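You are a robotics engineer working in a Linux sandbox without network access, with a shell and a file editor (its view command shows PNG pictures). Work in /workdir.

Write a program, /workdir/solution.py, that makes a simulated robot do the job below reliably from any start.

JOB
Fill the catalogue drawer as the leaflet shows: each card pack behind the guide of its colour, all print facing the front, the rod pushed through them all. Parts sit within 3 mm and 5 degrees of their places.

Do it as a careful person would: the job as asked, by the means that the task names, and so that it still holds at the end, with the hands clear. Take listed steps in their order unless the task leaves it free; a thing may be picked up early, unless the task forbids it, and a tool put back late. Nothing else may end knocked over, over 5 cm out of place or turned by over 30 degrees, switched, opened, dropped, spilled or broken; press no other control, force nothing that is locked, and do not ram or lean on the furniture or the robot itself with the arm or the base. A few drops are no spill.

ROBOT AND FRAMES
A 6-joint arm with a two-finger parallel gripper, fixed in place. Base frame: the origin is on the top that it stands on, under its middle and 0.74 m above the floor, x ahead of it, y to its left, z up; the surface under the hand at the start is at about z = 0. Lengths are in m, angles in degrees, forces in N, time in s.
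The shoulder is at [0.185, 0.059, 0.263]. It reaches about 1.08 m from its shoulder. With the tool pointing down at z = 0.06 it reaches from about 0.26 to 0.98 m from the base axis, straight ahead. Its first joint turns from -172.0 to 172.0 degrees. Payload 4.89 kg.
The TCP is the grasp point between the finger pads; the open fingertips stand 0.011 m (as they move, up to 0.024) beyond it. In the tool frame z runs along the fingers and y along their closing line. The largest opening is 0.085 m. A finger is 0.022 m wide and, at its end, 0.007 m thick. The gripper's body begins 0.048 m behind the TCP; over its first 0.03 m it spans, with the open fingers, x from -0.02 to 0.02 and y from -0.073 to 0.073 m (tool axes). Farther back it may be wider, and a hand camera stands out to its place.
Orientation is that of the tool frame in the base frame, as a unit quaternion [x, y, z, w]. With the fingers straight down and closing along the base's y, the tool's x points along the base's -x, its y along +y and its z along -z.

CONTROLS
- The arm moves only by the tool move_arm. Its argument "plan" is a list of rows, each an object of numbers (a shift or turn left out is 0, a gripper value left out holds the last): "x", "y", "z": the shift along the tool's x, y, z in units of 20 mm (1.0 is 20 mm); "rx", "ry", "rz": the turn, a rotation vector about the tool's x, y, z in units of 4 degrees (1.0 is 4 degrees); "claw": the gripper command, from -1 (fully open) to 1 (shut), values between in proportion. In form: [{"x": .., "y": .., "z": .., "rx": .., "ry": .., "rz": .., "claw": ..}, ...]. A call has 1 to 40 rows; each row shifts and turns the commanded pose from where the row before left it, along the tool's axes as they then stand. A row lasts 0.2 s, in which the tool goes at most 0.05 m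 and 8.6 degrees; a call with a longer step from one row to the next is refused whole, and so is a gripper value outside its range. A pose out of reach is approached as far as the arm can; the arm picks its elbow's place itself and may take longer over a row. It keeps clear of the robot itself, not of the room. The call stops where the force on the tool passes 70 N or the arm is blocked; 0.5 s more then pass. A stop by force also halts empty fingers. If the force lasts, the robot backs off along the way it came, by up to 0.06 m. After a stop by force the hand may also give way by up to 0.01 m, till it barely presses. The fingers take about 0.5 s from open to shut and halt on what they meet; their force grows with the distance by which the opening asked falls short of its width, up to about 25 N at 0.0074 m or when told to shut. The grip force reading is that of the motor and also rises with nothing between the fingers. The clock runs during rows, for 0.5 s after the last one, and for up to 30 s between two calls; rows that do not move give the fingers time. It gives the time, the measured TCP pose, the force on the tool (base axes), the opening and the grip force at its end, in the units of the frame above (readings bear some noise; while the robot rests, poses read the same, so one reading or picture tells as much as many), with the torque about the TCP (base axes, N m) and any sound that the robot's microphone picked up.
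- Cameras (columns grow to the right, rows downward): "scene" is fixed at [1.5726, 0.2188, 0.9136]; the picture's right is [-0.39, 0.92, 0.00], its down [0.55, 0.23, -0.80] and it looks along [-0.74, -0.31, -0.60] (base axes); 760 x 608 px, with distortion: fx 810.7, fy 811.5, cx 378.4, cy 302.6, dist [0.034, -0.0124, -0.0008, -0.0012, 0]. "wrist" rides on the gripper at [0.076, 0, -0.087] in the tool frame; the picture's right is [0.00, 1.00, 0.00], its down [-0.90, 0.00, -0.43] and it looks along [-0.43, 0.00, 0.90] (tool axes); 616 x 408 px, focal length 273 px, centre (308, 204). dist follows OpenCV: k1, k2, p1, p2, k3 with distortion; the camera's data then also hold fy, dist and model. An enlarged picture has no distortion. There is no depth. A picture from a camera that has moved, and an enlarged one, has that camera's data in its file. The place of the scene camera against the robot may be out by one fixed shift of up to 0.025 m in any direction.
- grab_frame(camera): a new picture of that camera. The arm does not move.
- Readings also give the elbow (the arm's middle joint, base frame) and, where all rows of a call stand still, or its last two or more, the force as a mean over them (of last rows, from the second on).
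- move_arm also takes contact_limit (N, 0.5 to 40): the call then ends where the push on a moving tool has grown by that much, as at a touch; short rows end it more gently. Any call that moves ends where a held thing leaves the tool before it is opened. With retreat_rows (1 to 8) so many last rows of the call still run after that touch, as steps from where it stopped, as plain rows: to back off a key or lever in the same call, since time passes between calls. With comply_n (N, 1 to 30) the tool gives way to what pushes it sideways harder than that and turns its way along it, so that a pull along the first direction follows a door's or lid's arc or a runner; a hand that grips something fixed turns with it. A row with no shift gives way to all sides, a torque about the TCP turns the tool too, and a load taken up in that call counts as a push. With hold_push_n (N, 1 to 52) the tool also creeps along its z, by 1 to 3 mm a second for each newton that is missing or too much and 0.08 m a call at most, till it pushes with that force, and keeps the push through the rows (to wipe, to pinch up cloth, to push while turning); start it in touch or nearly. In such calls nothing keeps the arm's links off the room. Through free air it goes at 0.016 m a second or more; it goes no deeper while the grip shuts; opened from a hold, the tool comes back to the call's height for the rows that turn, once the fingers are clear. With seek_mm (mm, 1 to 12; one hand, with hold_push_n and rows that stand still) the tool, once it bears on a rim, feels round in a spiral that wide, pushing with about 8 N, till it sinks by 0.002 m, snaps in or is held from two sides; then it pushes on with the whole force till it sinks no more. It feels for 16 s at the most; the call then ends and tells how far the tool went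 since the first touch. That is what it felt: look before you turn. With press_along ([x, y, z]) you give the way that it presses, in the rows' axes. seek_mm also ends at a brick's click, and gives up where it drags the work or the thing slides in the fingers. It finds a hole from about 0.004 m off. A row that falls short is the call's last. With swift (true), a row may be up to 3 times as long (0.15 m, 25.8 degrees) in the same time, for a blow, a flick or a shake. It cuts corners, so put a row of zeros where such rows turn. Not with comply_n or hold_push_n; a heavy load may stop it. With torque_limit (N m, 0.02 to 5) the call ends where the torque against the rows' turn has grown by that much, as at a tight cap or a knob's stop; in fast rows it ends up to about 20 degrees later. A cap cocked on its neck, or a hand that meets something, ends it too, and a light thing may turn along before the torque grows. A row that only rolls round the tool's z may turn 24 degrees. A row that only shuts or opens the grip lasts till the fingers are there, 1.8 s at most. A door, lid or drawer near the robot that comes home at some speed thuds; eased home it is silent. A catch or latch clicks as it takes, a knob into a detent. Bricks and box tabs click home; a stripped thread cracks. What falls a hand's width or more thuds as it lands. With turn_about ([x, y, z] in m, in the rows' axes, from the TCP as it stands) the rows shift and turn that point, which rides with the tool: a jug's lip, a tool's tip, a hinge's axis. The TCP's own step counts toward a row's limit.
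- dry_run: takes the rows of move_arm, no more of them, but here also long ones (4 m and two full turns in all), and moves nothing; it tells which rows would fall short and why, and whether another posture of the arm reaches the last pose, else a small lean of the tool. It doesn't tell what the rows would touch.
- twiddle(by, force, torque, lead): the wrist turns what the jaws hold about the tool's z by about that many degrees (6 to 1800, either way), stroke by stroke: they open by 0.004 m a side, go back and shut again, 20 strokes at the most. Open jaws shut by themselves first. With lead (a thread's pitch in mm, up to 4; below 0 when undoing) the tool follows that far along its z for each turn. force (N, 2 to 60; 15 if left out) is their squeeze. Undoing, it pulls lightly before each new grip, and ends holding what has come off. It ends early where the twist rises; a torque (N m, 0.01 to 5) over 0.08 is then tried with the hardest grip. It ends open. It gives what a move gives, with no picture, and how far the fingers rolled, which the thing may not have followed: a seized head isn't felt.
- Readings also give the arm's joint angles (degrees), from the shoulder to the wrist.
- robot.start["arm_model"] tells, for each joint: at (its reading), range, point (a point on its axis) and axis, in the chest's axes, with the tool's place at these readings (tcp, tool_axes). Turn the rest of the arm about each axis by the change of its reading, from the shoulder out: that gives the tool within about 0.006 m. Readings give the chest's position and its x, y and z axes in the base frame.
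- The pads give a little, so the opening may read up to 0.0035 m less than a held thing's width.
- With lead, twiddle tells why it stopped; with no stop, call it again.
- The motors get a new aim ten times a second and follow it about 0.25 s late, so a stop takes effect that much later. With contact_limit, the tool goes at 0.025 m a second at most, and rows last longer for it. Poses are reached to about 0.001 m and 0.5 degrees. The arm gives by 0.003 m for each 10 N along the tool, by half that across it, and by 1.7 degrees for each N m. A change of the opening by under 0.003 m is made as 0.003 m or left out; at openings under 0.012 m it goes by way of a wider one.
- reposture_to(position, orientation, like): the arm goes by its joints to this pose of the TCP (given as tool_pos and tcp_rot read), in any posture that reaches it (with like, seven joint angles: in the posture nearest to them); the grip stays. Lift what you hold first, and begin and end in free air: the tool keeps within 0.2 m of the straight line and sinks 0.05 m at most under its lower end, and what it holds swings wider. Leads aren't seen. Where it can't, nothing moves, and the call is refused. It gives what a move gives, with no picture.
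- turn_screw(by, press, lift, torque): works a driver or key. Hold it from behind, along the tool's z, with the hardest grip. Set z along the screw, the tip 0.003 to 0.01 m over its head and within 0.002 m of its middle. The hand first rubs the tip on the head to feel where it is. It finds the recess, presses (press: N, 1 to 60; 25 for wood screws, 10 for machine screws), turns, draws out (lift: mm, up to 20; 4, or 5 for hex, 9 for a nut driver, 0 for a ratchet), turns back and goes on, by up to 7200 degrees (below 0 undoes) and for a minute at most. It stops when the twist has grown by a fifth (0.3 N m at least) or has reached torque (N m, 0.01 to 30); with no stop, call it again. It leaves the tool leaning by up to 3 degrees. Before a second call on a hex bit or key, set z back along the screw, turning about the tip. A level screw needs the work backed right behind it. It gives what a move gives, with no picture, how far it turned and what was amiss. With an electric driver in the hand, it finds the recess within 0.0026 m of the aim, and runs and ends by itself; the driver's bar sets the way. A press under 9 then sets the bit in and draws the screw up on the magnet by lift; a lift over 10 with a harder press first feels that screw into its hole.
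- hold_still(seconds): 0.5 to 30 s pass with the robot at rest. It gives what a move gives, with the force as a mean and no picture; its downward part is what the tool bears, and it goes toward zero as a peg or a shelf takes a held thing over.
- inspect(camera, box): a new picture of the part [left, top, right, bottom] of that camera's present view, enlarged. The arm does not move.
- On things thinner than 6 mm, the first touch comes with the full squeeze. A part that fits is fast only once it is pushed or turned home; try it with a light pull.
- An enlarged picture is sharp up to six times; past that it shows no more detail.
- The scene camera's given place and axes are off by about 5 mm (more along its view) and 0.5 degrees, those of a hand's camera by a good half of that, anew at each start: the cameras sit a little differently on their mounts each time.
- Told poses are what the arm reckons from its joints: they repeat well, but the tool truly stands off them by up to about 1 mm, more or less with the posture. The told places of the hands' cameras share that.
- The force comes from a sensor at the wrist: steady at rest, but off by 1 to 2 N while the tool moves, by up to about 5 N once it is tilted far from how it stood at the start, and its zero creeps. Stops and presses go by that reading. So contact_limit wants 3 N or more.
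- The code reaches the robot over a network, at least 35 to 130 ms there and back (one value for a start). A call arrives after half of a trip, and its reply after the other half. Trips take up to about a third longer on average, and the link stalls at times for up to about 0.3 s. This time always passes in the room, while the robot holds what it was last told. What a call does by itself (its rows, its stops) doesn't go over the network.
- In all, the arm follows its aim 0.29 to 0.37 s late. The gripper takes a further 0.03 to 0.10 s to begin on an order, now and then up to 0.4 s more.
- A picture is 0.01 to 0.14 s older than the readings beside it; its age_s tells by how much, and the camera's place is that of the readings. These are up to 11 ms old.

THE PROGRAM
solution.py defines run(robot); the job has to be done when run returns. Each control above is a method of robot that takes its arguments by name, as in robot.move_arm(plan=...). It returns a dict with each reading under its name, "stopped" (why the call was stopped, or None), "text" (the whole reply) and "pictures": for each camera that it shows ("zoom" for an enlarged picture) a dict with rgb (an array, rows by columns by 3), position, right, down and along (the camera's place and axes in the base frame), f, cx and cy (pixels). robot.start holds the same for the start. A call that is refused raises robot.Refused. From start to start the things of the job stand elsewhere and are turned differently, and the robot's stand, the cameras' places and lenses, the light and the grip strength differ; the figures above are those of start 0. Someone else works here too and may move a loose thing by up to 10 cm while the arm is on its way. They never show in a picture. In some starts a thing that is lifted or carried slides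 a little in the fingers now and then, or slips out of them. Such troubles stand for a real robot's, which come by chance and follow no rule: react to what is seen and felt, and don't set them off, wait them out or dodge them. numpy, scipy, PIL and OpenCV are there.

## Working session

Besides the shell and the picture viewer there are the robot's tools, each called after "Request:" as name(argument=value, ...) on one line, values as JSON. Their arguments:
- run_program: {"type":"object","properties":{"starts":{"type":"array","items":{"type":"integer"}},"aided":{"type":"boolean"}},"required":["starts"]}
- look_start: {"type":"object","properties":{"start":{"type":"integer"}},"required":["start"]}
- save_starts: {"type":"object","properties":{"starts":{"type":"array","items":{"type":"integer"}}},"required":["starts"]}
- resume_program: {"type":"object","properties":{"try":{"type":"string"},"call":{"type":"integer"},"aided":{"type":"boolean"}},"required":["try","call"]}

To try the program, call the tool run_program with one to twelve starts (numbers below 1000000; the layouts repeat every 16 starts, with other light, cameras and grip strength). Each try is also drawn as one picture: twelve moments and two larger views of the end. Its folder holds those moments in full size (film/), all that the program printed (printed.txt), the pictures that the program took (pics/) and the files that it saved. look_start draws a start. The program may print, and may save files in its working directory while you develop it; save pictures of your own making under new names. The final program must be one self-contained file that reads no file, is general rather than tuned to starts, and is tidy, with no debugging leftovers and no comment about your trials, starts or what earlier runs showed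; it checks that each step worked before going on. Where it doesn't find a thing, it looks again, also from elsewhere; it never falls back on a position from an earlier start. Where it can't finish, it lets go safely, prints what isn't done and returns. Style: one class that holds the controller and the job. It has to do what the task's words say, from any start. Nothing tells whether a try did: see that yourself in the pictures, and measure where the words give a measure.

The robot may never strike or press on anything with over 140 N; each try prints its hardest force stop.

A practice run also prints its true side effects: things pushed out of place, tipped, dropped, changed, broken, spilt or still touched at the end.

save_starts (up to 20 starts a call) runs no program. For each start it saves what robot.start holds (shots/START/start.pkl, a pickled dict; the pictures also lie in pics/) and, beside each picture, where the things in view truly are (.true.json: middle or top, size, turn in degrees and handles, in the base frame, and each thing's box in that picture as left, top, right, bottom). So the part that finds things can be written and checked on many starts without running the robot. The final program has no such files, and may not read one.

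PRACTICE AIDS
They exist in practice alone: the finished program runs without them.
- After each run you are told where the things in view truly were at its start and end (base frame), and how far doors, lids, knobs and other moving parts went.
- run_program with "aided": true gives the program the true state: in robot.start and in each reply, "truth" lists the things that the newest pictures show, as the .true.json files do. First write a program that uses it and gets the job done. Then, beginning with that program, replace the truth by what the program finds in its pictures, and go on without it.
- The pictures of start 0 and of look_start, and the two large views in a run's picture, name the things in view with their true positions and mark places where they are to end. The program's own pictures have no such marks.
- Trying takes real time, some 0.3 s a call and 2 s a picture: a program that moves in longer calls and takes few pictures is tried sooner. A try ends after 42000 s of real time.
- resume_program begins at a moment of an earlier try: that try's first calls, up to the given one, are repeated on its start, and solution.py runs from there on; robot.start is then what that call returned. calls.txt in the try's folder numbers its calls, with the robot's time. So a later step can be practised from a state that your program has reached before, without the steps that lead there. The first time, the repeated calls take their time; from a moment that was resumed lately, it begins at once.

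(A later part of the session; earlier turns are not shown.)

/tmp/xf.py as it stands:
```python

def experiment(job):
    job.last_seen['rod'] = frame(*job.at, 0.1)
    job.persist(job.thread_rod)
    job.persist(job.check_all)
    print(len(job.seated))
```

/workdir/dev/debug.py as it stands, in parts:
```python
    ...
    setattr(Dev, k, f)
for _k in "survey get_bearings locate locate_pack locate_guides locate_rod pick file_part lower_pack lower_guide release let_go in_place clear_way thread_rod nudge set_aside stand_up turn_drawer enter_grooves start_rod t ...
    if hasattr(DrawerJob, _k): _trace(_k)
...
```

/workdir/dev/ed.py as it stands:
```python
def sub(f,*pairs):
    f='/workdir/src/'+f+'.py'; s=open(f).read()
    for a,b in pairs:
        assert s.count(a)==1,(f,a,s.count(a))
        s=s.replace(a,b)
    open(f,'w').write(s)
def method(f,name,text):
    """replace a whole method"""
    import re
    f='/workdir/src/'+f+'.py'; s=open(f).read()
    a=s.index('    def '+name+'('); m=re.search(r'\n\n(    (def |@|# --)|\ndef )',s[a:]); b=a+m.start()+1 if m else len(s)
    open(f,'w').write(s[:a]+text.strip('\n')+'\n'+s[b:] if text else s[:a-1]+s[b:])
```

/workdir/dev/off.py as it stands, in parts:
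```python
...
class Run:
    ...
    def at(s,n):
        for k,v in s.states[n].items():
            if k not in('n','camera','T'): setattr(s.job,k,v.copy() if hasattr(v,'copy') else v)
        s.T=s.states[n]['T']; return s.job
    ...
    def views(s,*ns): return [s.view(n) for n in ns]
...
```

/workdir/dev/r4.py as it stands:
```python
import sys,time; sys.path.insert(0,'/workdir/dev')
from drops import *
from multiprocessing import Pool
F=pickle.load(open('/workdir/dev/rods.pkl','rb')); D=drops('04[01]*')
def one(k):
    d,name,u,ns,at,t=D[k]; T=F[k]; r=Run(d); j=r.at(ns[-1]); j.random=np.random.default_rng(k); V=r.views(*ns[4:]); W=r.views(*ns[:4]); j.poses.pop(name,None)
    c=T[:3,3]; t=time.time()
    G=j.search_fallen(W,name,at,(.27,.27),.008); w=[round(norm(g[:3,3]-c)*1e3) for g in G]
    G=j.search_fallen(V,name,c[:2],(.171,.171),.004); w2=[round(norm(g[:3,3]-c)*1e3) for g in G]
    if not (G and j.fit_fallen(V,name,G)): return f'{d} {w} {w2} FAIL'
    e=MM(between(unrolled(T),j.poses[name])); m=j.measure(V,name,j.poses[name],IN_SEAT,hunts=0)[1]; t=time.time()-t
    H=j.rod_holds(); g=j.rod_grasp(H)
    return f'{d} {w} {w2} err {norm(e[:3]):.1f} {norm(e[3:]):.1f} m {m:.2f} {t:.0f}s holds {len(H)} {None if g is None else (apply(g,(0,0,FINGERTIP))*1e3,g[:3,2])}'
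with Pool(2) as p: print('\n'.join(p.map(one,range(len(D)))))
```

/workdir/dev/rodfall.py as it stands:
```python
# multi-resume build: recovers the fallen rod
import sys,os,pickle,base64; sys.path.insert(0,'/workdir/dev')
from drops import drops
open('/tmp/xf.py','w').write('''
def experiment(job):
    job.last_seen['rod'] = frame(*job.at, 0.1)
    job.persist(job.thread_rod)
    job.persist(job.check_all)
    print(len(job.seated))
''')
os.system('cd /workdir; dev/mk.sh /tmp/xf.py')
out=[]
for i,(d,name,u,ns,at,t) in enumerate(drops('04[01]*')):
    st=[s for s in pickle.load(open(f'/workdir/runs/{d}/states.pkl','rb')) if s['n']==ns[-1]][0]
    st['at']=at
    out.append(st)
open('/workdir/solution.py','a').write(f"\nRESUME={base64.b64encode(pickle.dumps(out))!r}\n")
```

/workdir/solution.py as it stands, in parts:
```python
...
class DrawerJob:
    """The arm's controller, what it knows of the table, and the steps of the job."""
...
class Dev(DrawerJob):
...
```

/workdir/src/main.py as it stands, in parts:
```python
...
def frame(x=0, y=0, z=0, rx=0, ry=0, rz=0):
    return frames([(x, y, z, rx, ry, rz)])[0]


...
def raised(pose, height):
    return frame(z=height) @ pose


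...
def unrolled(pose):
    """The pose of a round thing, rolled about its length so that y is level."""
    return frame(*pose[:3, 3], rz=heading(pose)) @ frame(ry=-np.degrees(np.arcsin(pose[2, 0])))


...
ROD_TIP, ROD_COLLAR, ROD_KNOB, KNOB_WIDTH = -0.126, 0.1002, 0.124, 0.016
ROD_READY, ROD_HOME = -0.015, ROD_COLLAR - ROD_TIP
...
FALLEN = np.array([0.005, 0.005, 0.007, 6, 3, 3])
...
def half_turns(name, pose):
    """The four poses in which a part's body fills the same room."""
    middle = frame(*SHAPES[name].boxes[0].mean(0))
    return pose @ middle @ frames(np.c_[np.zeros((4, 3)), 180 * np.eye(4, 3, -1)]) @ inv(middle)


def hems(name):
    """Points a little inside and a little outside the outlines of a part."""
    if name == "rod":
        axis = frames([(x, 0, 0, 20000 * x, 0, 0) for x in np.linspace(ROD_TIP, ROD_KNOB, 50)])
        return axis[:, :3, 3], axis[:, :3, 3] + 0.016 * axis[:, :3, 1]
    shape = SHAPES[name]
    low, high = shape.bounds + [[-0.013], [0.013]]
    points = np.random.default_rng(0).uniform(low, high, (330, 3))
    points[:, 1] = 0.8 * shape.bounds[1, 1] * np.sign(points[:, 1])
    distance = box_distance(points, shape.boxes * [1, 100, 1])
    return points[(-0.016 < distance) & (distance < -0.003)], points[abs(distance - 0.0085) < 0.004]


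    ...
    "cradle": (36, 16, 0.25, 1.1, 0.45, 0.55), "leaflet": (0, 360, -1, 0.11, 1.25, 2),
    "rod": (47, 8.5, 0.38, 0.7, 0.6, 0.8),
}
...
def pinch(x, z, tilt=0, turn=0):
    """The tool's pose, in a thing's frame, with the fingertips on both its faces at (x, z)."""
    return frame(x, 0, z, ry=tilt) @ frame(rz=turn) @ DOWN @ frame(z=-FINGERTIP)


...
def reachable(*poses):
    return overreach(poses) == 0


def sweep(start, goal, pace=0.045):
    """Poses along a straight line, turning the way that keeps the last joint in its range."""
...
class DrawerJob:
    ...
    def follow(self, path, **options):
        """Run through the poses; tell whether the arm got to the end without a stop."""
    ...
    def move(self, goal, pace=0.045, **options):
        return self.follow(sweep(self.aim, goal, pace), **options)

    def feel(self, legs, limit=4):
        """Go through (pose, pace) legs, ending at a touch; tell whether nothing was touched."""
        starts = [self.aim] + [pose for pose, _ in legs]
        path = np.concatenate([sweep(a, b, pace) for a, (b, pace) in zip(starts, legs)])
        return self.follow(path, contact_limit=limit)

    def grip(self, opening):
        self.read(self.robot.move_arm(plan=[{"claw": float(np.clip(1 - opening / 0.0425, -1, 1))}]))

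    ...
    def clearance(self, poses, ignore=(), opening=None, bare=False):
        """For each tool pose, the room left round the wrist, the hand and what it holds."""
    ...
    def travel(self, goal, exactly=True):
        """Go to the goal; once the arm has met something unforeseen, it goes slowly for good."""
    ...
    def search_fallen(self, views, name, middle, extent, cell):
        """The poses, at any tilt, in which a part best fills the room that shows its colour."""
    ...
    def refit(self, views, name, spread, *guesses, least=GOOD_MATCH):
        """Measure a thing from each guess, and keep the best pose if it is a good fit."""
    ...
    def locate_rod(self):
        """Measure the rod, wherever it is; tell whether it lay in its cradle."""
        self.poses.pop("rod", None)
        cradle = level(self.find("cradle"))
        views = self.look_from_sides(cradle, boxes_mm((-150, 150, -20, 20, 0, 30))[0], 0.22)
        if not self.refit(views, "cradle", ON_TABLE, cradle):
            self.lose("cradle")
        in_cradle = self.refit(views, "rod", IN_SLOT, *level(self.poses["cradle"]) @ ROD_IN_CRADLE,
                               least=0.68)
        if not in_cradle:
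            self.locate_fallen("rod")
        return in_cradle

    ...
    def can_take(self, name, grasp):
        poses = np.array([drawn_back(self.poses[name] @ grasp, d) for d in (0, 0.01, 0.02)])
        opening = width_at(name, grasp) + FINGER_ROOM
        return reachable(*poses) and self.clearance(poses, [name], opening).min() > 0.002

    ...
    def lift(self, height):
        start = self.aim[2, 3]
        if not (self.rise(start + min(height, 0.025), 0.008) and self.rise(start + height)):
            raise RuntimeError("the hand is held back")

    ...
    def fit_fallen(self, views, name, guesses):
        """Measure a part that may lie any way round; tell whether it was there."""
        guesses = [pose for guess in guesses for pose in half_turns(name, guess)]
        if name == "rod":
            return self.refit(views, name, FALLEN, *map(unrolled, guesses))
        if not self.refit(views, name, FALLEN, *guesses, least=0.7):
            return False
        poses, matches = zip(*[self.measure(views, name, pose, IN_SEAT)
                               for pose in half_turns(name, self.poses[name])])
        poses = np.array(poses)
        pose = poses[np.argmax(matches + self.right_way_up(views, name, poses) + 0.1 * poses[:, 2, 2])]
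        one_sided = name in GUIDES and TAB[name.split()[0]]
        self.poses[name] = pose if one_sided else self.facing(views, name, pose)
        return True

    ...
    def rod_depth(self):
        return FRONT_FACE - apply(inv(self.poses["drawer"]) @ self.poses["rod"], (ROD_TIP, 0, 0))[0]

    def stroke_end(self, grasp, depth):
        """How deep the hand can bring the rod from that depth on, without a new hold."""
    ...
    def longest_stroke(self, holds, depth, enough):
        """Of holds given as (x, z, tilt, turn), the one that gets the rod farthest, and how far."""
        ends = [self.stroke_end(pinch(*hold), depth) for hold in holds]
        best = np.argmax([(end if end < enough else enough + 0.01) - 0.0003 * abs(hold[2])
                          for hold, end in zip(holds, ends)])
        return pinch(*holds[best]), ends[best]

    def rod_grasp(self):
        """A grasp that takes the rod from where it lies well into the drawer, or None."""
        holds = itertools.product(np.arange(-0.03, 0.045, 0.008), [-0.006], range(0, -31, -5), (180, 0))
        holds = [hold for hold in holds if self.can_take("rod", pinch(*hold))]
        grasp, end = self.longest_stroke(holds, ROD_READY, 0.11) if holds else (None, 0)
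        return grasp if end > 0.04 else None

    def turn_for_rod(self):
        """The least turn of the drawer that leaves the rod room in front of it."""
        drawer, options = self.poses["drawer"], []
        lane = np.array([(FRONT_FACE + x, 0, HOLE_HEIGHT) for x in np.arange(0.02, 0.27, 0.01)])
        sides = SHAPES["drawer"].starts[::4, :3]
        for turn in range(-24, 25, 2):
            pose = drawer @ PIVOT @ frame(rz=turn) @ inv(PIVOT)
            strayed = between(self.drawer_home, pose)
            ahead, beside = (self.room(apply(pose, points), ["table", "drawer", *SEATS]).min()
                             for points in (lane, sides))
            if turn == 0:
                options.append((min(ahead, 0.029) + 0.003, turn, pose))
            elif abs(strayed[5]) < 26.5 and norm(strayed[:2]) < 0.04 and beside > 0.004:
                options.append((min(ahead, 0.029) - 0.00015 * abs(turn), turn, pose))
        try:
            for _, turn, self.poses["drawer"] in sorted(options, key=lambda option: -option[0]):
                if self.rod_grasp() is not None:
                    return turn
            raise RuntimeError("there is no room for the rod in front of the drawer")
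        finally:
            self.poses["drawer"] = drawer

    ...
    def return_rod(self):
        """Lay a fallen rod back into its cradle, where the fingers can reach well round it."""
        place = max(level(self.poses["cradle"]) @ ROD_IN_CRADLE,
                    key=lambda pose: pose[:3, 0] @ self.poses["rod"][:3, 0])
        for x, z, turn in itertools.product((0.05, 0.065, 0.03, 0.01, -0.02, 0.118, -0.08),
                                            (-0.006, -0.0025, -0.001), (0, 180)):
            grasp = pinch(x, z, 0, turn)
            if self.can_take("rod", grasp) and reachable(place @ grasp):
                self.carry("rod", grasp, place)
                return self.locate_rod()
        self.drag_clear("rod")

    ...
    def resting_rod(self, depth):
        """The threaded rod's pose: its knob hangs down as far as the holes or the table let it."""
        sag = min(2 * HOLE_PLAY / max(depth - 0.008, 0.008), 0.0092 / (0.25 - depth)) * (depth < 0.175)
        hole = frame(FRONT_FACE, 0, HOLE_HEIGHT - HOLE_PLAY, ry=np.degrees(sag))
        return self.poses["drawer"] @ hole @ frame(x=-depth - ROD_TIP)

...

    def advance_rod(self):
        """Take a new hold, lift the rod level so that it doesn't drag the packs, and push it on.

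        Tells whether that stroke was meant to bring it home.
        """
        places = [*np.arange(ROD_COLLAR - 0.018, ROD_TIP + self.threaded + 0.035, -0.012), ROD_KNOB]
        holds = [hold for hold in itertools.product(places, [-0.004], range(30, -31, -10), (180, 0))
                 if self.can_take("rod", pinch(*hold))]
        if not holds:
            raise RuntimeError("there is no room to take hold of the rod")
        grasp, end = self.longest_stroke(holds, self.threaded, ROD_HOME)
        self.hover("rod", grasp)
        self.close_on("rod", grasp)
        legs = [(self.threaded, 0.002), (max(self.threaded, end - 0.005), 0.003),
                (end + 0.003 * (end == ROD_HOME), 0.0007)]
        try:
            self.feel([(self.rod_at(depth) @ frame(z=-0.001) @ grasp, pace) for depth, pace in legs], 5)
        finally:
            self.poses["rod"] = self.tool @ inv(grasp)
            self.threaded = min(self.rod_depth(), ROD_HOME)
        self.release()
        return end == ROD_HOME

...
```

View /tmp/o.png

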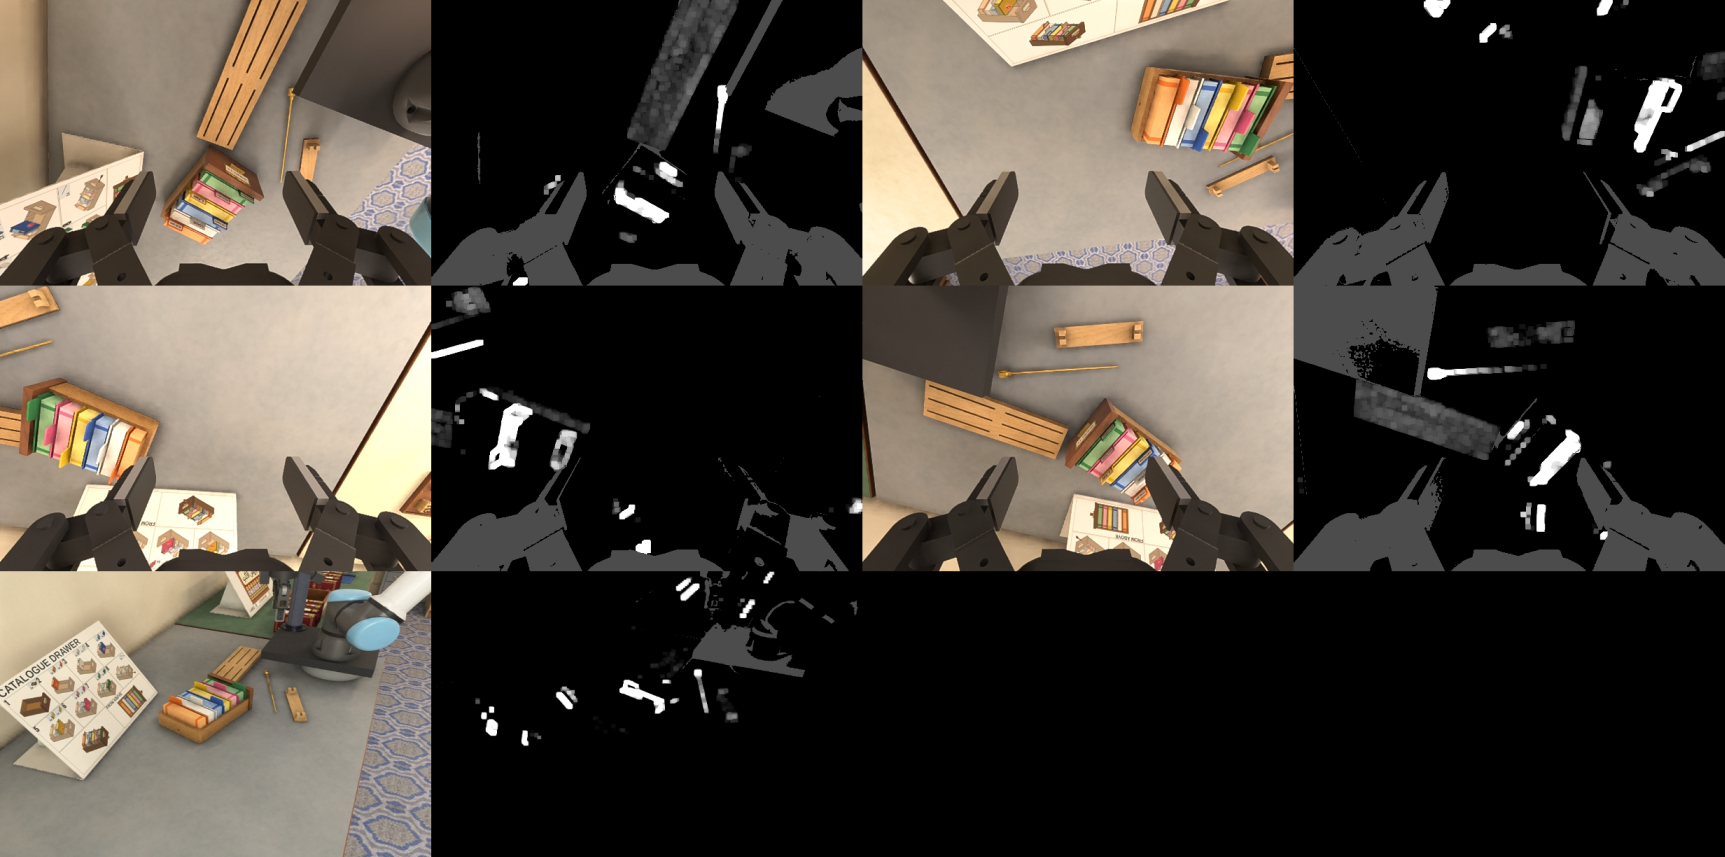

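```bash
cd /workdir && cat > /tmp/e.py <<'EOF'
import sys; sys.path.insert(0,'/workdir/dev')
from ed import *
sub('a',('"rod": (47, 8.5, 0.38, 0.7, 0.6, 0.8)','"rod": (48, 9, 0.26, 0.7, 0.6, 0.8)'))
sub('b',('''        self.poses.pop("rod", None)
''','''        if "rod" in self.poses:
            self.last_seen["rod"] = self.poses.pop("rod")
'''))
sub('e',
('''        for x, z, turn in itertools.product((0.05, 0.065, 0.03, 0.01, -0.02, 0.118, -0.08),
                                            (-0.006, -0.0025, -0.001), (0, 180)):
            grasp = pinch(x, z, 0, turn)
            if self.can_take("rod", grasp) and reachable(place @ grasp):
''','''        for tilt, x, z, turn in itertools.product((0, -8, -16), (0.05, 0.03, 0.005, -0.02, 0.118, -0.08),
                                                  (-0.006, -0.0025, -0.0005), (0, 180)):
            grasp = pinch(x, z, tilt, turn)
            if self.can_take("rod", grasp) and reachable(place @ grasp, raised(place @ grasp, 0.05)):
'''),
("min(ahead, 0.029) + 0.003","min(ahead, 0.033) + 0.003"),
("min(ahead, 0.029) - 0.00015","min(ahead, 0.033) - 0.00015"),
('''        if not holds:
            raise RuntimeError("there is no room to take hold of the rod")
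        grasp, end = self.longest_stroke(holds, self.threaded, ROD_HOME)
''','''        grasp, end = self.longest_stroke(holds, self.threaded, ROD_HOME)
        if end < min(self.threaded + 0.01, ROD_HOME):
            self.push_knob()
            return True
'''),
('''    def advance_rod(self):''','''    def push_knob(self):
        """Where there is no room to hold the rod, push on its end with the fingers shut."""
        self.grip(0)
        first, last = self.poses["rod"] @ frame(x=0.005), self.resting_rod(ROD_HOME + 0.003)
        touches = [pinch(ROD_KNOB + 0.013, -0.003, tilt, turn)
                   for tilt in (10, 0, -10, -20) for turn in (180, 0)]
        for share, touch in itertools.product((1, 0.6, 0.3), touches):
            path = sweep(first @ touch, last @ touch, 0.0015)
            path = path[:int(share * len(path))]
            if reachable(raised(path[0], 0.04), *path) and self.clearance(path, ["rod"]).min() > 0.002:
                self.travel(raised(path[0], 0.04))
                if self.feel([(path[0], 0.005)]):
                    self.follow(path, contact_limit=5)
                    self.poses["rod"] = self.tool @ inv(touch)
                    self.threaded = min(self.rod_depth(), ROD_HOME)
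                    self.move(self.poses["rod"] @ frame(x=0.003) @ touch)
                return self.lift(0.12)
        raise RuntimeError("there is no room to push the rod")

    def advance_rod(self):'''),
('''        grasp, end = self.longest_stroke(holds, ROD_READY, 0.11) if holds else (None, 0)
''','''        grasp, end = self.longest_stroke(holds, ROD_READY, 0.11)
'''),
('''        holds = [hold for hold in holds if self.can_take("rod", pinch(*hold))]
''',''),
('''        holds = [hold for hold in itertools.product(places, [-0.004], range(30, -31, -10), (180, 0))
                 if self.can_take("rod", pinch(*hold))]
''','''        holds = itertools.product(places, [-0.004], range(30, -31, -10), (180, 0))
'''),
('''        ends = [self.stroke_end(pinch(*hold), depth) for hold in holds]
''','''        holds = [hold for hold in holds if self.can_take("rod", pinch(*hold))]
        if not holds:
            return None, depth
        ends = [self.stroke_end(pinch(*hold), depth) for hold in holds]
'''))
EOF
python3 /tmp/e.py; sed -i 's/H=j.rod_holds(); g=j.rod_grasp(H)/H=[]; g=j.rod_grasp()/' dev/r4.py; python3 dev/r4.py; cat > dev/r7.py <<'EOF'
import sys; sys.path.insert(0,'/workdir/dev')
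from off import *
import re
for d in sorted(glob.glob('/workdir/runs/04[2-6]*')):
    r=Run(os.path.basename(d)); ns=sorted(r.states)
    for l in open(d+'/log.txt'):
        if l.startswith('> survey'):
            n=int(re.findall(r'\d+',l)[-1]); k=[x for x in ns if x>n][:5]; j=r.at(k[-1]); V=r.views(*k)
            print(r.start,k[0],[round(norm(g[:3,3]-r.T['rod']['centre'])*1e3) for g in j.search_fallen(V,'rod',j.middle,(.6,.45),.008)])
EOF
python3 dev/r7.py; python3 dev/rodfall.py
```

```text
040_start47 [30, 29, 14, 24, 26] [22, 21, 14, 26, 19] err 14.6 0.8 m 0.69 30s holds 0 (array([42.,  0., -6.]), array([ 0.34, -0.  , -0.94]))
041_start61 [3, 6, 1, 2, 1] [2, 2, 6, 1, 1] err 1.3 0.7 m 0.69 28s holds 0 None
041_start80 [8, 8, 8, 7, 7] [2, 2, 2, 4, 7] err 0.1 0.0 m 0.85 14s holds 0 (array([ 2.,  0., -6.]), array([ 0.09,  0.  , -1.  ]))
041_start82 [8, 1, 2, 1, 13] [3, 3, 6, 0, 2] err 0.1 0.0 m 0.76 17s holds 0 None
041_start83 [7, 2, 1, 5, 5] [2, 2, 3, 4, 3] err 0.0 0.0 m 0.71 31s holds 0 (array([-6.,  0., -6.]), array([ 0.,  0., -1.]))
041_start84 [4, 4, 5, 4, 4] [2, 6, 4, 8, 2] err 0.0 0.0 m 0.85 16s holds 0 (array([ 2.,  0., -6.]), array([ 0.09,  0.  , -1.  ]))
041_start85 [8, 3, 8, 5, 2] [3, 5, 3, 6, 6] err 0.5 0.2 m 0.76 15s holds 0 None
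041_start88 [5, 7, 2, 1, 3] [3, 5, 3, 4, 4] err 0.1 0.1 m 0.75 13s holds 0 (array([18.,  0., -6.]), array([ 0.09,  0.  , -1.  ]))
041_start91 [3, 4, 3, 5, 2] [3, 6, 3, 1, 9] err 0.0 0.1 m 0.76 10s holds 0 (array([26.,  0., -6.]), array([ 0.,  0., -1.]))
85 24 [7, 8, 8, 7, 2]
85 52 [10, 11, 7, 9, 7]
85 71 [8, 7, 8, 5, 9]
85 99 [4, 11, 10, 6, 10]
85 118 [8, 11, 10, 5, 12]
85 146 [9, 9, 10, 3, 4]
85 165 [4, 11, 9, 5, 12]
85 193 [7, 10, 4, 6, 6]
85 212 [8, 3, 12, 4, 6]
85 54 [9, 9, 4, 8, 6]
85 103 [3, 5, 7, 3, 7]
85 152 [6, 4, 8, 7, 5]
85 201 [10, 6, 3, 6, 5]
85 54 [4, 9, 8, 10, 1]
82 54 [2, 5, 6, 3, 3]
82 110 [6, 2, 6, 7, 12]
82 153 [4, 10, 7, 5, 2]
82 203 [4, 5, 3, 14, 16]
```

```bash
cd /workdir && cat > /tmp/e.py <<'EOF'
import sys; sys.path.insert(0,'/workdir/dev')
from ed import *
sub('d',('''        guesses = [pose for guess in guesses for pose in half_turns(name, guess)]
        if name == "rod":
            return self.refit(views, name, FALLEN, *map(unrolled, guesses))
''','''        if name == "rod":
            guesses = [unrolled(guess) @ frame(x, rz=turn)
                       for guess in guesses[:3] for x in (0, -0.02, 0.02) for turn in (0, 180)]
            return self.refit(views, name, FALLEN, *guesses)
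        guesses = [pose for guess in guesses for pose in half_turns(name, guess)]
'''))
EOF
python3 /tmp/e.py; python3 dev/r4.py | cut -c1-100; sed -i 's/ return_rod"/ return_rod push_knob"/' dev/debug.py; python3 dev/rodfall.py
```

```text
040_start47 [30, 29, 14, 24, 26] [22, 21, 14, 26, 19] err 0.1 0.8 m 0.86 13s holds 0 (array([42.,  0
041_start61 [3, 6, 1, 2, 1] [2, 2, 6, 1, 1] err 1.9 1.0 m 0.69 27s holds 0 None
041_start80 [8, 8, 8, 7, 7] [2, 2, 2, 4, 7] err 0.0 0.0 m 0.85 11s holds 0 (array([ 2.,  0., -6.]), 
041_start82 [8, 1, 2, 1, 13] [3, 3, 6, 0, 2] err 0.2 0.1 m 0.75 29s holds 0 None
041_start83 [7, 2, 1, 5, 5] [2, 2, 3, 4, 3] err 0.0 0.0 m 0.71 31s holds 0 (array([-6.,  0., -6.]), 
041_start84 [4, 4, 5, 4, 4] [2, 6, 4, 8, 2] err 0.0 0.0 m 0.85 14s holds 0 (array([ 2.,  0., -6.]), 
041_start85 [8, 3, 8, 5, 2] [3, 5, 3, 6, 6] err 0.1 0.1 m 0.77 13s holds 0 None
041_start88 [5, 7, 2, 1, 3] [3, 5, 3, 4, 4] err 0.1 0.0 m 0.75 15s holds 0 (array([18.,  0., -6.]), 
041_start91 [3, 4, 3, 5, 2] [3, 6, 3, 1, 9] err 0.1 0.0 m 0.76 14s holds 0 (array([26.,  0., -6.]), 
```

Request:
resume_program(try="041_start85", call=373, aided=true)

```text
start 85: the program ran to its end; ended at 926 s after 121 calls; force stops 0; side effects: none; picture: runs/047_start85/film.png
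truly, at the start (base frame, m): catalogue drawer middle [0.486, -0.33, 0.044], turned 175.0 degrees; green card pack middle [0.752, -0.359, 0.038], turned -179.0 degrees; green guide board middle [0.102, -0.348, 0.053], turned 178.0 degrees; pink card pack middle [0.828, -0.147, 0.038], turned -17.0 degrees; pink guide board middle [0.263, -0.324, 0.053], turned 178.0 degrees; yellow card pack middle [0.736, -0.412, 0.038], turned 174.0 degrees; yellow guide board middle [0.261, -0.384, 0.053], turned 178.0 degrees; blue card pack middle [0.888, -0.5, 0.038], turned -178.0 degrees; blue guide board middle [0.103, -0.318, 0.053], turned 178.0 degrees; white card pack middle [0.717, -0.241, 0.038], turned 36.0 degrees; white guide board middle [0.101, -0.378, 0.053], turned 178.0 degrees; orange card pack middle [0.897, -0.324, 0.038], turned 13.0 degrees; orange guide board middle [0.262, -0.354, 0.053], turned 178.0 degrees; brass drawer rod middle [0.369, -0.134, 0.022], turned 158.0 degrees; rod cradle middle [0.35, -0.126, 0.013], turned 158.0 degrees
truly, at the end (base frame, m): catalogue drawer middle [0.482, -0.312, 0.044], turned 167.0 degrees; green card pack middle [0.412, -0.297, 0.044], turned -103.0 degrees; green guide board middle [0.396, -0.293, 0.054], turned -103.0 degrees; pink card pack middle [0.443, -0.304, 0.044], turned -103.0 degrees; pink guide board middle [0.427, -0.3, 0.054], turned -103.0 degrees; yellow card pack middle [0.478, -0.311, 0.044], turned -103.0 degrees; yellow guide board middle [0.46, -0.308, 0.054], turned -103.0 degrees; blue card pack middle [0.51, -0.319, 0.044], turned -103.0 degrees; blue guide board middle [0.492, -0.314, 0.054], turned -103.0 degrees; white card pack middle [0.541, -0.326, 0.044], turned -103.0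 degrees; white guide board middle [0.524, -0.322, 0.054], turned -103.0 degrees; orange card pack middle [0.574, -0.333, 0.044], turned -103.0 degrees; orange guide board middle [0.557, -0.33, 0.054], turned -103.0 degrees; rod cradle middle [0.35, -0.127, 0.013], turned 158.0 degrees; leaflet middle [0.483, -0.601, 0.133], turned -179.0 degrees; slotted stand middle [0.182, -0.351, 0.011], turned 178.0 degrees
13
```

Request:
resume_program(try="041_start82", call=368, aided=true)

```text
start 82: the program ran to its end; ended at 923 s after 123 calls; force stops 0; side effects: none; picture: runs/048_start82/film.png
truly, at the start (base frame, m): catalogue drawer middle [0.462, -0.297, 0.044], turned 176.0 degrees; green card pack middle [0.677, -0.296, 0.038], turned 165.0 degrees; green guide board middle [0.081, -0.295, 0.053], turned 178.0 degrees; pink card pack middle [0.85, -0.113, 0.038], turned 58.0 degrees; pink guide board middle [0.242, -0.272, 0.053], turned 178.0 degrees; yellow card pack middle [0.667, -0.383, 0.038], turned 178.0 degrees; yellow guide board middle [0.239, -0.332, 0.053], turned 178.0 degrees; blue card pack middle [0.927, -0.363, 0.038], turned 170.0 degrees; blue guide board middle [0.082, -0.265, 0.053], turned 178.0 degrees; white card pack middle [0.681, -0.103, 0.038], turned 162.0 degrees; white guide board middle [0.079, -0.325, 0.053], turned 178.0 degrees; orange card pack middle [0.755, -0.204, 0.038], turned -176.0 degrees; orange guide board middle [0.24, -0.302, 0.053], turned 178.0 degrees; brass drawer rod middle [0.329, -0.045, 0.022], turned -156.0 degrees; leaflet middle [0.621, -0.535, 0.133], turned -175.0 degrees
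truly, at the end (base frame, m): catalogue drawer middle [0.459, -0.269, 0.044], turned 164.0 degrees; green card pack middle [0.39, -0.251, 0.044], turned -106.0 degrees; green guide board middle [0.374, -0.246, 0.054], turned -106.0 degrees; pink card pack middle [0.42, -0.26, 0.044], turned -106.0 degrees; pink guide board middle [0.405, -0.255, 0.054], turned -106.0 degrees; yellow card pack middle [0.454, -0.268, 0.044], turned -106.0 degrees; yellow guide board middle [0.437, -0.264, 0.054], turned -106.0 degrees; blue card pack middle [0.485, -0.277, 0.044], turned -106.0 degrees; blue guide board middle [0.469, -0.273, 0.054], turned -106.0 degrees; white card pack middle [0.517, -0.286, 0.044], turned -106.0 degrees; white guide board middle [0.5, -0.282, 0.054], turned -106.0 degrees; orange card pack middle [0.549, -0.295, 0.044], turned -106.0 degrees; orange guide board middle [0.533, -0.291, 0.054], turned -106.0 degrees; leaflet middle [0.621, -0.535, 0.133], turned -175.0 degrees; rod cradle middle [0.31, -0.053, 0.013], turned -156.0 degrees; slotted stand middle [0.16, -0.299, 0.011], turned 178.0 degrees
13
```

```bash
cd /workdir && for r in 047_start85 048_start82; do grep -E "^[>!]|^CLOSE|    feel|^TRUE.*(pack|rod)|^SITS.*pack" runs/$r/log.txt | grep -vE "^> (release|fit_f|pick|locate_dr|gauge|adv|start|take)|^! (take_|start_)" | cut -c1-150; done; cat dev/offs.py; python3 dev/offs.py '04[01]*' 1.6
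```

```text
> thread_rod [] (after call 0)
> locate_rod [] (after call 0)
> locate_fallen ['rod'] (after call 4)
> return_rod [] (after call 19)
CLOSE rod [118.    0.   -2.5] along [ 0.28 -0.   -0.96] dir 1.0
    feel False vs seat [ 137.88 -154.88    5.24    0.12   -0.08  -10.55]
> locate_rod [] (after call 32)
> clear_way [] (after call 36)
> turn_drawer [-2] (after call 40)
> turn_drawer [-2] (after call 51)
CLOSE rod [18.  0. -6.] along [ 0.  0. -1.] dir -1.0
> show_rod [] (after call 69)
> enter_hole [] (after call 76)
    feel True vs seat [215.3    0.68   1.01   0.15   0.21   0.23]
    feel False vs seat [112.5    0.28  -0.17   0.05   0.08   0.01]
CLOSE rod [124.   0.  -4.] along [ 0.  0. -1.] dir -1.0
    feel True vs seat [ 5.88  0.28 -0.02  0.01  0.01  0.12]
CLOSE rod [124.   0.  -4.] along [-0.17  0.   -0.98] dir -1.0
    feel False vs seat [ 0.54  0.51  0.49  0.01  0.01 -0.04]
> check_all [] (after call 113)
SITS orange pack True [-0.43  0.93  0.09  0.26 -0.17  0.31]
SITS white pack True [ 0.95  0.18  0.18 -0.37 -0.29 -0.01]
SITS blue pack True [ 0.99  1.05  0.02 -1.03 -0.12  0.11]
SITS yellow pack True [ 0.27  1.34  0.05 -0.56  0.07  0.26]
SITS pink pack True [ 0.78 -1.01 -0.1  -0.83  0.02  0.5 ]
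SITS green pack True [ 0.79 -0.28 -0.06 -0.76  0.05 -0.08]
TRUE rod [ 0.19  0.3  -0.2  -0.02]
TRUE orange pack [-0.21  1.37  0.   -0.02]
TRUE white pack [ 0.39  0.64  0.   -0.02]
TRUE blue pack [ 0.53  1.86  0.   -0.02]
TRUE yellow pack [-0.08  1.88  0.   -0.02]
TRUE pink pack [ 0.97 -0.8   0.   -0.02]
TRUE green pack [ 1.11  0.42  0.   -0.02]
> thread_rod [] (after call 0)
> locate_rod [] (after call 0)
> locate_fallen ['rod'] (after call 4)
> return_rod [] (after call 19)
CLOSE rod [ 5.   0.  -0.5] along [ 0.14 -0.   -0.99] dir 1.0
    feel True vs seat [ 178.01 -179.89    3.88    0.06   -0.55   40.06]
> locate_rod [] (after call 32)
> clear_way [] (after call 36)
CLOSE rod [42.  0. -6.] along [ 0.34 -0.   -0.94] dir 1.0
> show_rod [] (after call 47)
> enter_hole [] (after call 54)
    feel True vs seat [214.79   0.46   1.96  -0.08  -0.15   0.08]
    feel True vs seat [157.     0.53   0.55  -0.08  -0.15   0.08]
CLOSE rod [70.2  0.  -4. ] along [ 0.17  0.   -0.98] dir -1.0
    feel True vs seat [96.46  0.63  0.52  0.11  0.25 -0.04]
CLOSE rod [82.2  0.  -4. ] along [ 0.  0. -1.] dir -1.0
    feel True vs seat [44.71  0.36 -0.04  0.27 -0.13 -0.1 ]
CLOSE rod [124.   0.  -4.] along [ 0.  0. -1.] dir -1.0
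    feel False vs seat [14.7   0.21 -0.31  0.12 -0.1   0.02]
CLOSE rod [124.   0.  -4.] along [-0.17  0.   -0.98] dir -1.0
    feel False vs seat [-0.18 -0.25  0.01 -0.23  0.02  0.1 ]
> check_all [] (after call 116)
SITS orange pack True [-1.05  0.93 -0.07  0.8  -0.06  0.2 ]
SITS white pack True [-0.24  0.69  0.04 -0.3   0.05  0.37]
SITS blue pack True [ 0.24 -0.27 -0.1  -0.11  0.18  0.11]
SITS yellow pack True [-0.44  0.04 -0.23 -0.55  0.05  0.24]
SITS pink pack True [ 1.12 -1.28 -0.24 -0.71  0.02  0.23]
SITS green pack True [ 1.19  0.14 -0.2  -0.6  -0.08  0.41]
TRUE rod [ 0.44 -0.1  -0.2   0.13]
TRUE orange pack [-0.03  0.68  0.    0.13]
TRUE white pack [0.22 0.44 0.   0.13]
TRUE blue pack [0.46 0.2  0.   0.13]
TRUE yellow pack [0.43 0.92 0.   0.13]
TRUE pink pack [ 2.19 -0.97  0.    0.13]
TRUE green pack [1.88 0.72 0.   0.13]
import sys,re,glob,numpy as np
np.set_printoptions(suppress=True,linewidth=200,precision=1)
V=lambda l:[float(x) for x in re.findall(r'\[([^\]]*)\]',l)[-1].split()]
rows=[]
for d in sorted(glob.glob('/workdir/runs/'+sys.argv[1])):
    S={};T={};feel=None;H={}
    for l in open(d+'/log.txt'):
        if l.startswith('    feel'): feel=V(l)
        m=re.match(r'(SITS|TRUE|HOLD) (\w+ pack)',l)
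        if m and '[' in l:
            if m[1]=='SITS': S.setdefault(m[2],[feel]).append(V(l))
            elif m[1]=='HOLD': H[m[2]]=[float(x) for x in re.findall(r'\[([^\]]*)\]',l)[0].split()]
            else: T[m[2]]=V(l)
    for n in S:
        if len(S[n])>=3 and n in T: rows.append((d[-11:],n,[S[n][0][1],S[n][1][1],S[n][-1][1],T[n][1],S[n][1][0],S[n][-1][0],T[n][0],H[n][0],H[n][3],H[n][4]]))
A=np.array([r[2] for r in rows]); print('y: release, placed, end, true | x: placed, end, true | grasp x, roll, tilt'); print(len(A)); np.set_printoptions(precision=2); print(A.mean(0),A.std(0)); np.set_printoptions(precision=1)
for r in rows:
    if max(np.hypot(r[2][3],r[2][6]),np.hypot(r[2][2],r[2][5]))>float(sys.argv[2]): print(r[0],r[1],np.array(r[2]))
y: release, placed, end, true | x: placed, end, true | grasp x, roll, tilt
0
nan nan/workdir/dev/offs.py:16: RuntimeWarning: Mean of empty slice.
  A=np.array([r[2] for r in rows]); print('y: release, placed, end, true | x: placed, end, true | grasp x, roll, tilt'); print(len(A)); np.set_printoptions(precision=2); print(A.mean(0),A.std(0)); np.set_printoptions(precision=1)
numpy/_core/_methods.py:144: RuntimeWarning: invalid value encountered in scalar divide
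  ret = ret.dtype.type(ret / rcount)
numpy/_core/_methods.py:222: RuntimeWarning: Degrees of freedom <= 0 for slice
  ret = _var(a, axis=axis, dtype=dtype, out=out, ddof=ddof,
numpy/_core/_methods.py:180: RuntimeWarning: invalid value encountered in divide
  arrmean = um.true_divide(arrmean, div, out=arrmean,
numpy/_core/_methods.py:214: RuntimeWarning: invalid value encountered in scalar divide
  ret = ret.dtype.type(ret / rcount)
```

Request:
resume_program(try="040_start47", call=361, aided=true)

```text
start 47: the program ran to its end; ended at 820 s after 104 calls; force stops 0; side effects: none; picture: runs/049_start47/film.png
truly, at the start (base frame, m): catalogue drawer middle [0.511, -0.285, 0.044], turned -180.0 degrees; green card pack middle [0.72, -0.295, 0.038], turned -178.0 degrees; green guide board middle [0.121, -0.311, 0.053], turned -175.0 degrees; pink card pack middle [0.898, -0.218, 0.038], turned 170.0 degrees; pink guide board middle [0.278, -0.269, 0.053], turned -175.0 degrees; yellow card pack middle [0.797, -0.376, 0.038], turned -33.0 degrees; yellow guide board middle [0.283, -0.328, 0.053], turned -175.0 degrees; blue card pack middle [0.842, -0.508, 0.038], turned -50.0 degrees; blue guide board middle [0.119, -0.281, 0.053], turned -175.0 degrees; white card pack middle [0.742, -0.113, 0.038], turned 142.0 degrees; white guide board middle [0.124, -0.341, 0.053], turned -175.0 degrees; orange card pack middle [0.882, -0.293, 0.038], turned 174.0 degrees; orange guide board middle [0.281, -0.298, 0.053], turned -175.0 degrees; brass drawer rod middle [0.314, -0.083, 0.022], turned -176.0 degrees; leaflet middle [0.422, -0.568, 0.133], turned 180.0 degrees; slotted stand middle [0.201, -0.305, 0.011], turned -175.0 degrees
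truly, at the end (base frame, m): catalogue drawer middle [0.507, -0.255, 0.044], turned 166.0 degrees; green card pack middle [0.438, -0.239, 0.044], turned -103.0 degrees; green guide board middle [0.421, -0.235, 0.054], turned -104.0 degrees; pink card pack middle [0.469, -0.247, 0.044], turned -103.0 degrees; pink guide board middle [0.453, -0.242, 0.054], turned -104.0 degrees; yellow card pack middle [0.501, -0.253, 0.044], turned -104.0 degrees; yellow guide board middle [0.485, -0.249, 0.054], turned -104.0 degrees; blue card pack middle [0.533, -0.26, 0.044], turned -103.0 degrees; blue guide board middle [0.518, -0.256, 0.054], turned -104.0 degrees; white card pack middle [0.566, -0.269, 0.044], turned -104.0 degrees; white guide board middle [0.549, -0.265, 0.054], turned -103.0 degrees; orange card pack middle [0.599, -0.276, 0.044], turned -104.0 degrees; orange guide board middle [0.582, -0.273, 0.054], turned -104.0 degrees; rod cradle middle [0.294, -0.085, 0.013], turned -176.0 degrees; leaflet middle [0.422, -0.568, 0.133], turned 180.0 degrees; slotted stand middle [0.201, -0.305, 0.011], turned -175.0 degrees
13
```

Request:
resume_program(try="041_start61", call=406, aided=true)

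```text
start 61: the program ran to its end; ended at 920 s after 96 calls; force stops 0; side effects: none; picture: runs/050_start61/film.png
truly, at the start (base frame, m): catalogue drawer middle [0.517, -0.359, 0.044], turned 175.0 degrees; green card pack middle [0.721, -0.367, 0.038], turned -172.0 degrees; green guide board middle [0.104, -0.393, 0.053], turned -175.0 degrees; pink card pack middle [0.834, -0.161, 0.038], turned -43.0 degrees; pink guide board middle [0.261, -0.349, 0.053], turned -175.0 degrees; yellow card pack middle [0.731, -0.42, 0.038], turned -177.0 degrees; yellow guide board middle [0.266, -0.409, 0.053], turned -175.0 degrees; blue card pack middle [0.884, -0.448, 0.038], turned 173.0 degrees; blue guide board middle [0.101, -0.363, 0.053], turned -175.0 degrees; white card pack middle [0.661, -0.153, 0.038], turned -173.0 degrees; white guide board middle [0.106, -0.423, 0.053], turned -175.0 degrees; orange card pack middle [0.915, -0.304, 0.038], turned -162.0 degrees; orange guide board middle [0.263, -0.379, 0.053], turned -175.0 degrees; brass drawer rod middle [0.317, -0.155, 0.022], turned -147.0 degrees; rod cradle middle [0.3, -0.166, 0.013], turned -147.0 degrees
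truly, at the end (base frame, m): catalogue drawer middle [0.514, -0.34, 0.044], turned 166.0 degrees; green card pack middle [0.444, -0.325, 0.044], turned -103.0 degrees; green guide board middle [0.427, -0.32, 0.054], turned -103.0 degrees; pink card pack middle [0.476, -0.332, 0.044], turned -103.0 degrees; pink guide board middle [0.459, -0.328, 0.054], turned -104.0 degrees; yellow card pack middle [0.509, -0.339, 0.044], turned -104.0 degrees; yellow guide board middle [0.492, -0.336, 0.054], turned -103.0 degrees; blue card pack middle [0.54, -0.347, 0.044], turned -103.0 degrees; blue guide board middle [0.524, -0.342, 0.054], turned -103.0 degrees; white card pack middle [0.572, -0.354, 0.044], turned -104.0 degrees; white guide board middle [0.556, -0.35, 0.054], turned -104.0 degrees; orange card pack middle [0.604, -0.362, 0.044], turned -103.0 degrees; orange guide board middle [0.588, -0.358, 0.054], turned -103.0 degrees; leaflet middle [0.49, -0.58, 0.133], turned 178.0 degrees; rod cradle middle [0.3, -0.166, 0.013], turned -147.0 degrees; slotted stand middle [0.184, -0.386, 0.011], turned -175.0 degrees
13
```

Request:
resume_program(try="041_start83", call=368, aided=true)

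```text
start 83: the program ran to its end; ended at 820 s after 79 calls; force stops 0; side effects: none; picture: runs/051_start83/film.png
truly, at the start (base frame, m): catalogue drawer middle [0.436, -0.288, 0.044], turned -171.0 degrees; green card pack middle [0.669, -0.295, 0.038], turned -179.0 degrees; green guide board middle [0.018, -0.324, 0.053], turned -176.0 degrees; pink card pack middle [0.787, -0.119, 0.038], turned 147.0 degrees; pink guide board middle [0.176, -0.283, 0.053], turned -176.0 degrees; yellow card pack middle [0.636, -0.382, 0.038], turned 125.0 degrees; yellow guide board middle [0.18, -0.343, 0.053], turned -176.0 degrees; blue card pack middle [0.777, -0.443, 0.038], turned 156.0 degrees; blue guide board middle [0.016, -0.294, 0.053], turned -176.0 degrees; white card pack middle [0.51, -0.072, 0.038], turned -144.0 degrees; white guide board middle [0.02, -0.353, 0.053], turned -176.0 degrees; orange card pack middle [0.817, -0.34, 0.038], turned 149.0 degrees; orange guide board middle [0.178, -0.313, 0.053], turned -176.0 degrees; brass drawer rod middle [0.26, -0.132, 0.022], turned -164.0 degrees
truly, at the end (base frame, m): catalogue drawer middle [0.436, -0.316, 0.044], turned -158.0 degrees; green card pack middle [0.369, -0.342, 0.044], turned -69.0 degrees; green guide board middle [0.354, -0.347, 0.054], turned -69.0 degrees; pink card pack middle [0.4, -0.329, 0.044], turned -69.0 degrees; pink guide board middle [0.384, -0.335, 0.054], turned -68.0 degrees; yellow card pack middle [0.431, -0.318, 0.044], turned -68.0 degrees; yellow guide board middle [0.415, -0.323, 0.054], turned -68.0 degrees; blue card pack middle [0.462, -0.306, 0.044], turned -68.0 degrees; blue guide board middle [0.446, -0.311, 0.054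], turned -68.0 degrees; white card pack middle [0.493, -0.294, 0.044], turned -69.0 degrees; white guide board middle [0.477, -0.299, 0.054], turned -68.0 degrees; orange card pack middle [0.524, -0.282, 0.044], turned -69.0 degrees; orange guide board middle [0.508, -0.288, 0.054], turned -68.0 degrees; brass drawer rod middle [0.427, -0.32, 0.017], turned -159.0 degrees; rod cradle middle [0.241, -0.137, 0.013], turned -164.0 degrees; leaflet middle [0.461, -0.561, 0.133], turned -178.0 degrees
13
```

```bash
cd /workdir && cat >> solution.py <<'EOF'
_ls = DrawerJob.longest_stroke
Dev.longest_stroke = lambda s, holds, depth, enough: _ls(s, holds if depth < 0.1 else [], depth, enough)
EOF
```

```text
(no output)
```

Request:
resume_program(try="041_start91", call=356, aided=true)

```text
start 91: the program ran to its end; ended at 826 s after 78 calls; force stops 0; side effects: none; picture: runs/052_start91/film.png
truly, at the start (base frame, m): catalogue drawer middle [0.436, -0.365, 0.044], turned -179.0 degrees; green card pack middle [0.661, -0.366, 0.038], turned 175.0 degrees; green guide board middle [0.031, -0.438, 0.053], turned -177.0 degrees; pink card pack middle [0.811, -0.204, 0.038], turned -154.0 degrees; pink guide board middle [0.189, -0.399, 0.053], turned -177.0 degrees; yellow card pack middle [0.641, -0.413, 0.038], turned -180.0 degrees; yellow guide board middle [0.193, -0.459, 0.053], turned -177.0 degrees; blue card pack middle [0.831, -0.478, 0.038], turned 165.0 degrees; blue guide board middle [0.03, -0.408, 0.053], turned -177.0 degrees; white card pack middle [0.553, -0.175, 0.038], turned 82.0 degrees; white guide board middle [0.033, -0.468, 0.053], turned -177.0 degrees; orange card pack middle [0.849, -0.335, 0.038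], turned 32.0 degrees; orange guide board middle [0.191, -0.429, 0.053], turned -177.0 degrees; brass drawer rod middle [0.269, -0.227, 0.022], turned 173.0 degrees
truly, at the end (base frame, m): catalogue drawer middle [0.433, -0.357, 0.044], turned 177.0 degrees; green card pack middle [0.361, -0.354, 0.044], turned -92.0 degrees; green guide board middle [0.345, -0.354, 0.054], turned -92.0 degrees; pink card pack middle [0.394, -0.356, 0.044], turned -92.0 degrees; pink guide board middle [0.378, -0.355, 0.054], turned -92.0 degrees; yellow card pack middle [0.429, -0.358, 0.044], turned -92.0 degrees; yellow guide board middle [0.41, -0.357, 0.054], turned -93.0 degrees; blue card pack middle [0.46, -0.36, 0.044], turned -92.0 degrees; blue guide board middle [0.444, -0.358, 0.054], turned -92.0 degrees; white card pack middle [0.493, -0.36, 0.044], turned -93.0 degrees; white guide board middle [0.477, -0.36, 0.054], turned -93.0 degrees; orange card pack middle [0.526, -0.361, 0.044], turned -92.0 degrees; orange guide board middle [0.509, -0.36, 0.054], turned -92.0 degrees; rod cradle middle [0.249, -0.224, 0.013], turned 173.0 degrees; leaflet middle [0.535, -0.58, 0.133], turned -178.0 degrees; slotted stand middle [0.111, -0.433, 0.011], turned -177.0 degrees
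13
```

```bash
cd /workdir; ls runs | tail -4; for r in 049_start47 050_start61 051_start83 052_start91; do echo == $r; grep -E "^[>!]|^CLOSE|^TRUE.*(pack|rod)" runs/$r/log.txt | grep -vE "^> (release|fit_f|pick|locate_|gauge|adv|start|take|thread|show|enter|check|clear)|^! (take_|start_)" | cut -c1-100; done; grep -A8 "^> push_knob" runs/052_start91/log.txt | cut -c1-170
```

```text
049_start47
050_start61
051_start83
052_start91
== 049_start47
> turn_drawer [-2] (after call 23)
CLOSE rod [42.  0. -6.] along [ 0.26 -0.   -0.97] dir 1.0
CLOSE rod [58.2  0.  -4. ] along [ 0.  0. -1.] dir -1.0
CLOSE rod [124.   0.  -4.] along [ 0.  0. -1.] dir -1.0
CLOSE rod [124.   0.  -4.] along [-0.17  0.   -0.98] dir -1.0
TRUE rod [ 0.43 -0.53 -0.2  -0.22]
TRUE orange pack [-1.51  1.35  0.   -0.22]
TRUE white pack [-0.45  0.64  0.   -0.22]
TRUE blue pack [-1.34 -0.56  0.    0.78]
TRUE yellow pack [-0.51 -0.3   0.   -0.22]
TRUE pink pack [1.28 0.19 0.   0.78]
TRUE green pack [0.89 1.17 0.   0.78]
== 050_start61
> return_rod [] (after call 19)
CLOSE rod [50.   0.  -0.5] along [ 0.14 -0.   -0.99] dir 1.0
> turn_drawer [-2] (after call 40)
CLOSE rod [18.  0. -6.] along [ 0.  0. -1.] dir -1.0
CLOSE rod [124.   0.  -4.] along [-0.17  0.   -0.98] dir -1.0
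TRUE rod [ 0.19  0.38 -0.2   0.45]
TRUE orange pack [ 0.47 -0.35 -0.    0.45]
TRUE white pack [ 0.13 -0.33 -0.   -0.55]
TRUE blue pack [ 0.76 -0.08 -0.    0.45]
TRUE yellow pack [ 0.19  0.9  -0.   -0.55]
TRUE pink pack [ 1.06  0.18 -0.    0.45]
TRUE green pack [ 1.69  0.43 -0.    0.45]
== 051_start83
> turn_drawer [2] (after call 23)
CLOSE rod [-6.  0. -6.] along [ 0.  0. -1.] dir -1.0
CLOSE rod [124.   0.  -4.] along [-0.17  0.   -0.98] dir -1.0
TRUE rod [-0.16  0.4  -0.2  -0.63]
TRUE orange pack [ 0.83  1.34  0.   -0.63]
TRUE white pack [ 0.56  1.1   0.   -0.63]
TRUE blue pack [0.29 0.86 0.   0.37]
TRUE yellow pack [0.02 0.61 0.   0.37]
TRUE pink pack [-1.19  0.74  0.   -0.63]
TRUE green pack [-0.53  0.13  0.   -0.63]
== 052_start91
> turn_drawer [-2] (after call 23)
CLOSE rod [26.  0. -6.] along [ 0.  0. -1.] dir -1.0
> push_knob [] (after call 58)
TRUE rod [-0.01  0.43 -0.2  -0.53]
TRUE orange pack [-0.02  0.09 -0.    0.47]
TRUE white pack [ 0.41  0.07 -0.   -0.53]
TRUE blue pack [ 1.83  0.1  -0.    0.47]
TRUE yellow pack [ 1.17  2.05 -0.    0.47]
TRUE pink pack [ 0.68 -0.01 -0.    0.47]
TRUE green pack [ 0.11 -0.06 -0.    0.47]
> push_knob [] (after call 58)
  #59 t=784 move 1  p=[ 272.3 -426.9  172.4] w=0.0 F=[-0.5, 0.9, 0.8] M=[-0.15, -0.09, -0.02]   
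  #60 t=789 move 24  p=[ 175.2 -346.3   74.2] w=0.0 F=[-0.3, 0.3, 0.5] M=[-0.06, -0.04, -0.04]   
  #61 t=792 move 10 {'contact_limit': 4} p=[ 175.1 -346.2   33.8] w=0.0 F=[-0.1, 1.1, 0.1] M=[-0.18, -0.02, -0.04]   
  #62 t=801 move 40 {'contact_limit': 5} p=[ 231.6 -348.9   37. ] w=0.0 F=[-1.8, 1.1, 0.4] M=[-0.18, -0.16, -0.06]   
  #63 t=808 move 37 {'contact_limit': 5} p=[ 281.9 -351.    38.9] w=0.0 F=[-2.4, 0.7, 0.3] M=[-0.22, -0.1, -0.07] stopped in row 36: the force on the tool changed by as m
  #64 t=810 move 2  p=[ 278.3 -350.8   41. ] w=0.0 F=[-0.2, 1.3, 0.5] M=[-0.2, -0.02, -0.07]   
  #65 t=811 move 5  p=[ 278.1 -350.3   66.1] w=0.0 F=[-0.6, 0.8, -0.7] M=[-0.13, -0.12, -0.05]   
  #66 t=813 move 6  p=[ 278.2 -350.3  161.2] w=0.0 F=[-1.0, 1.2, -0.7] M=[-0.2, -0.17, -0.07]   
```

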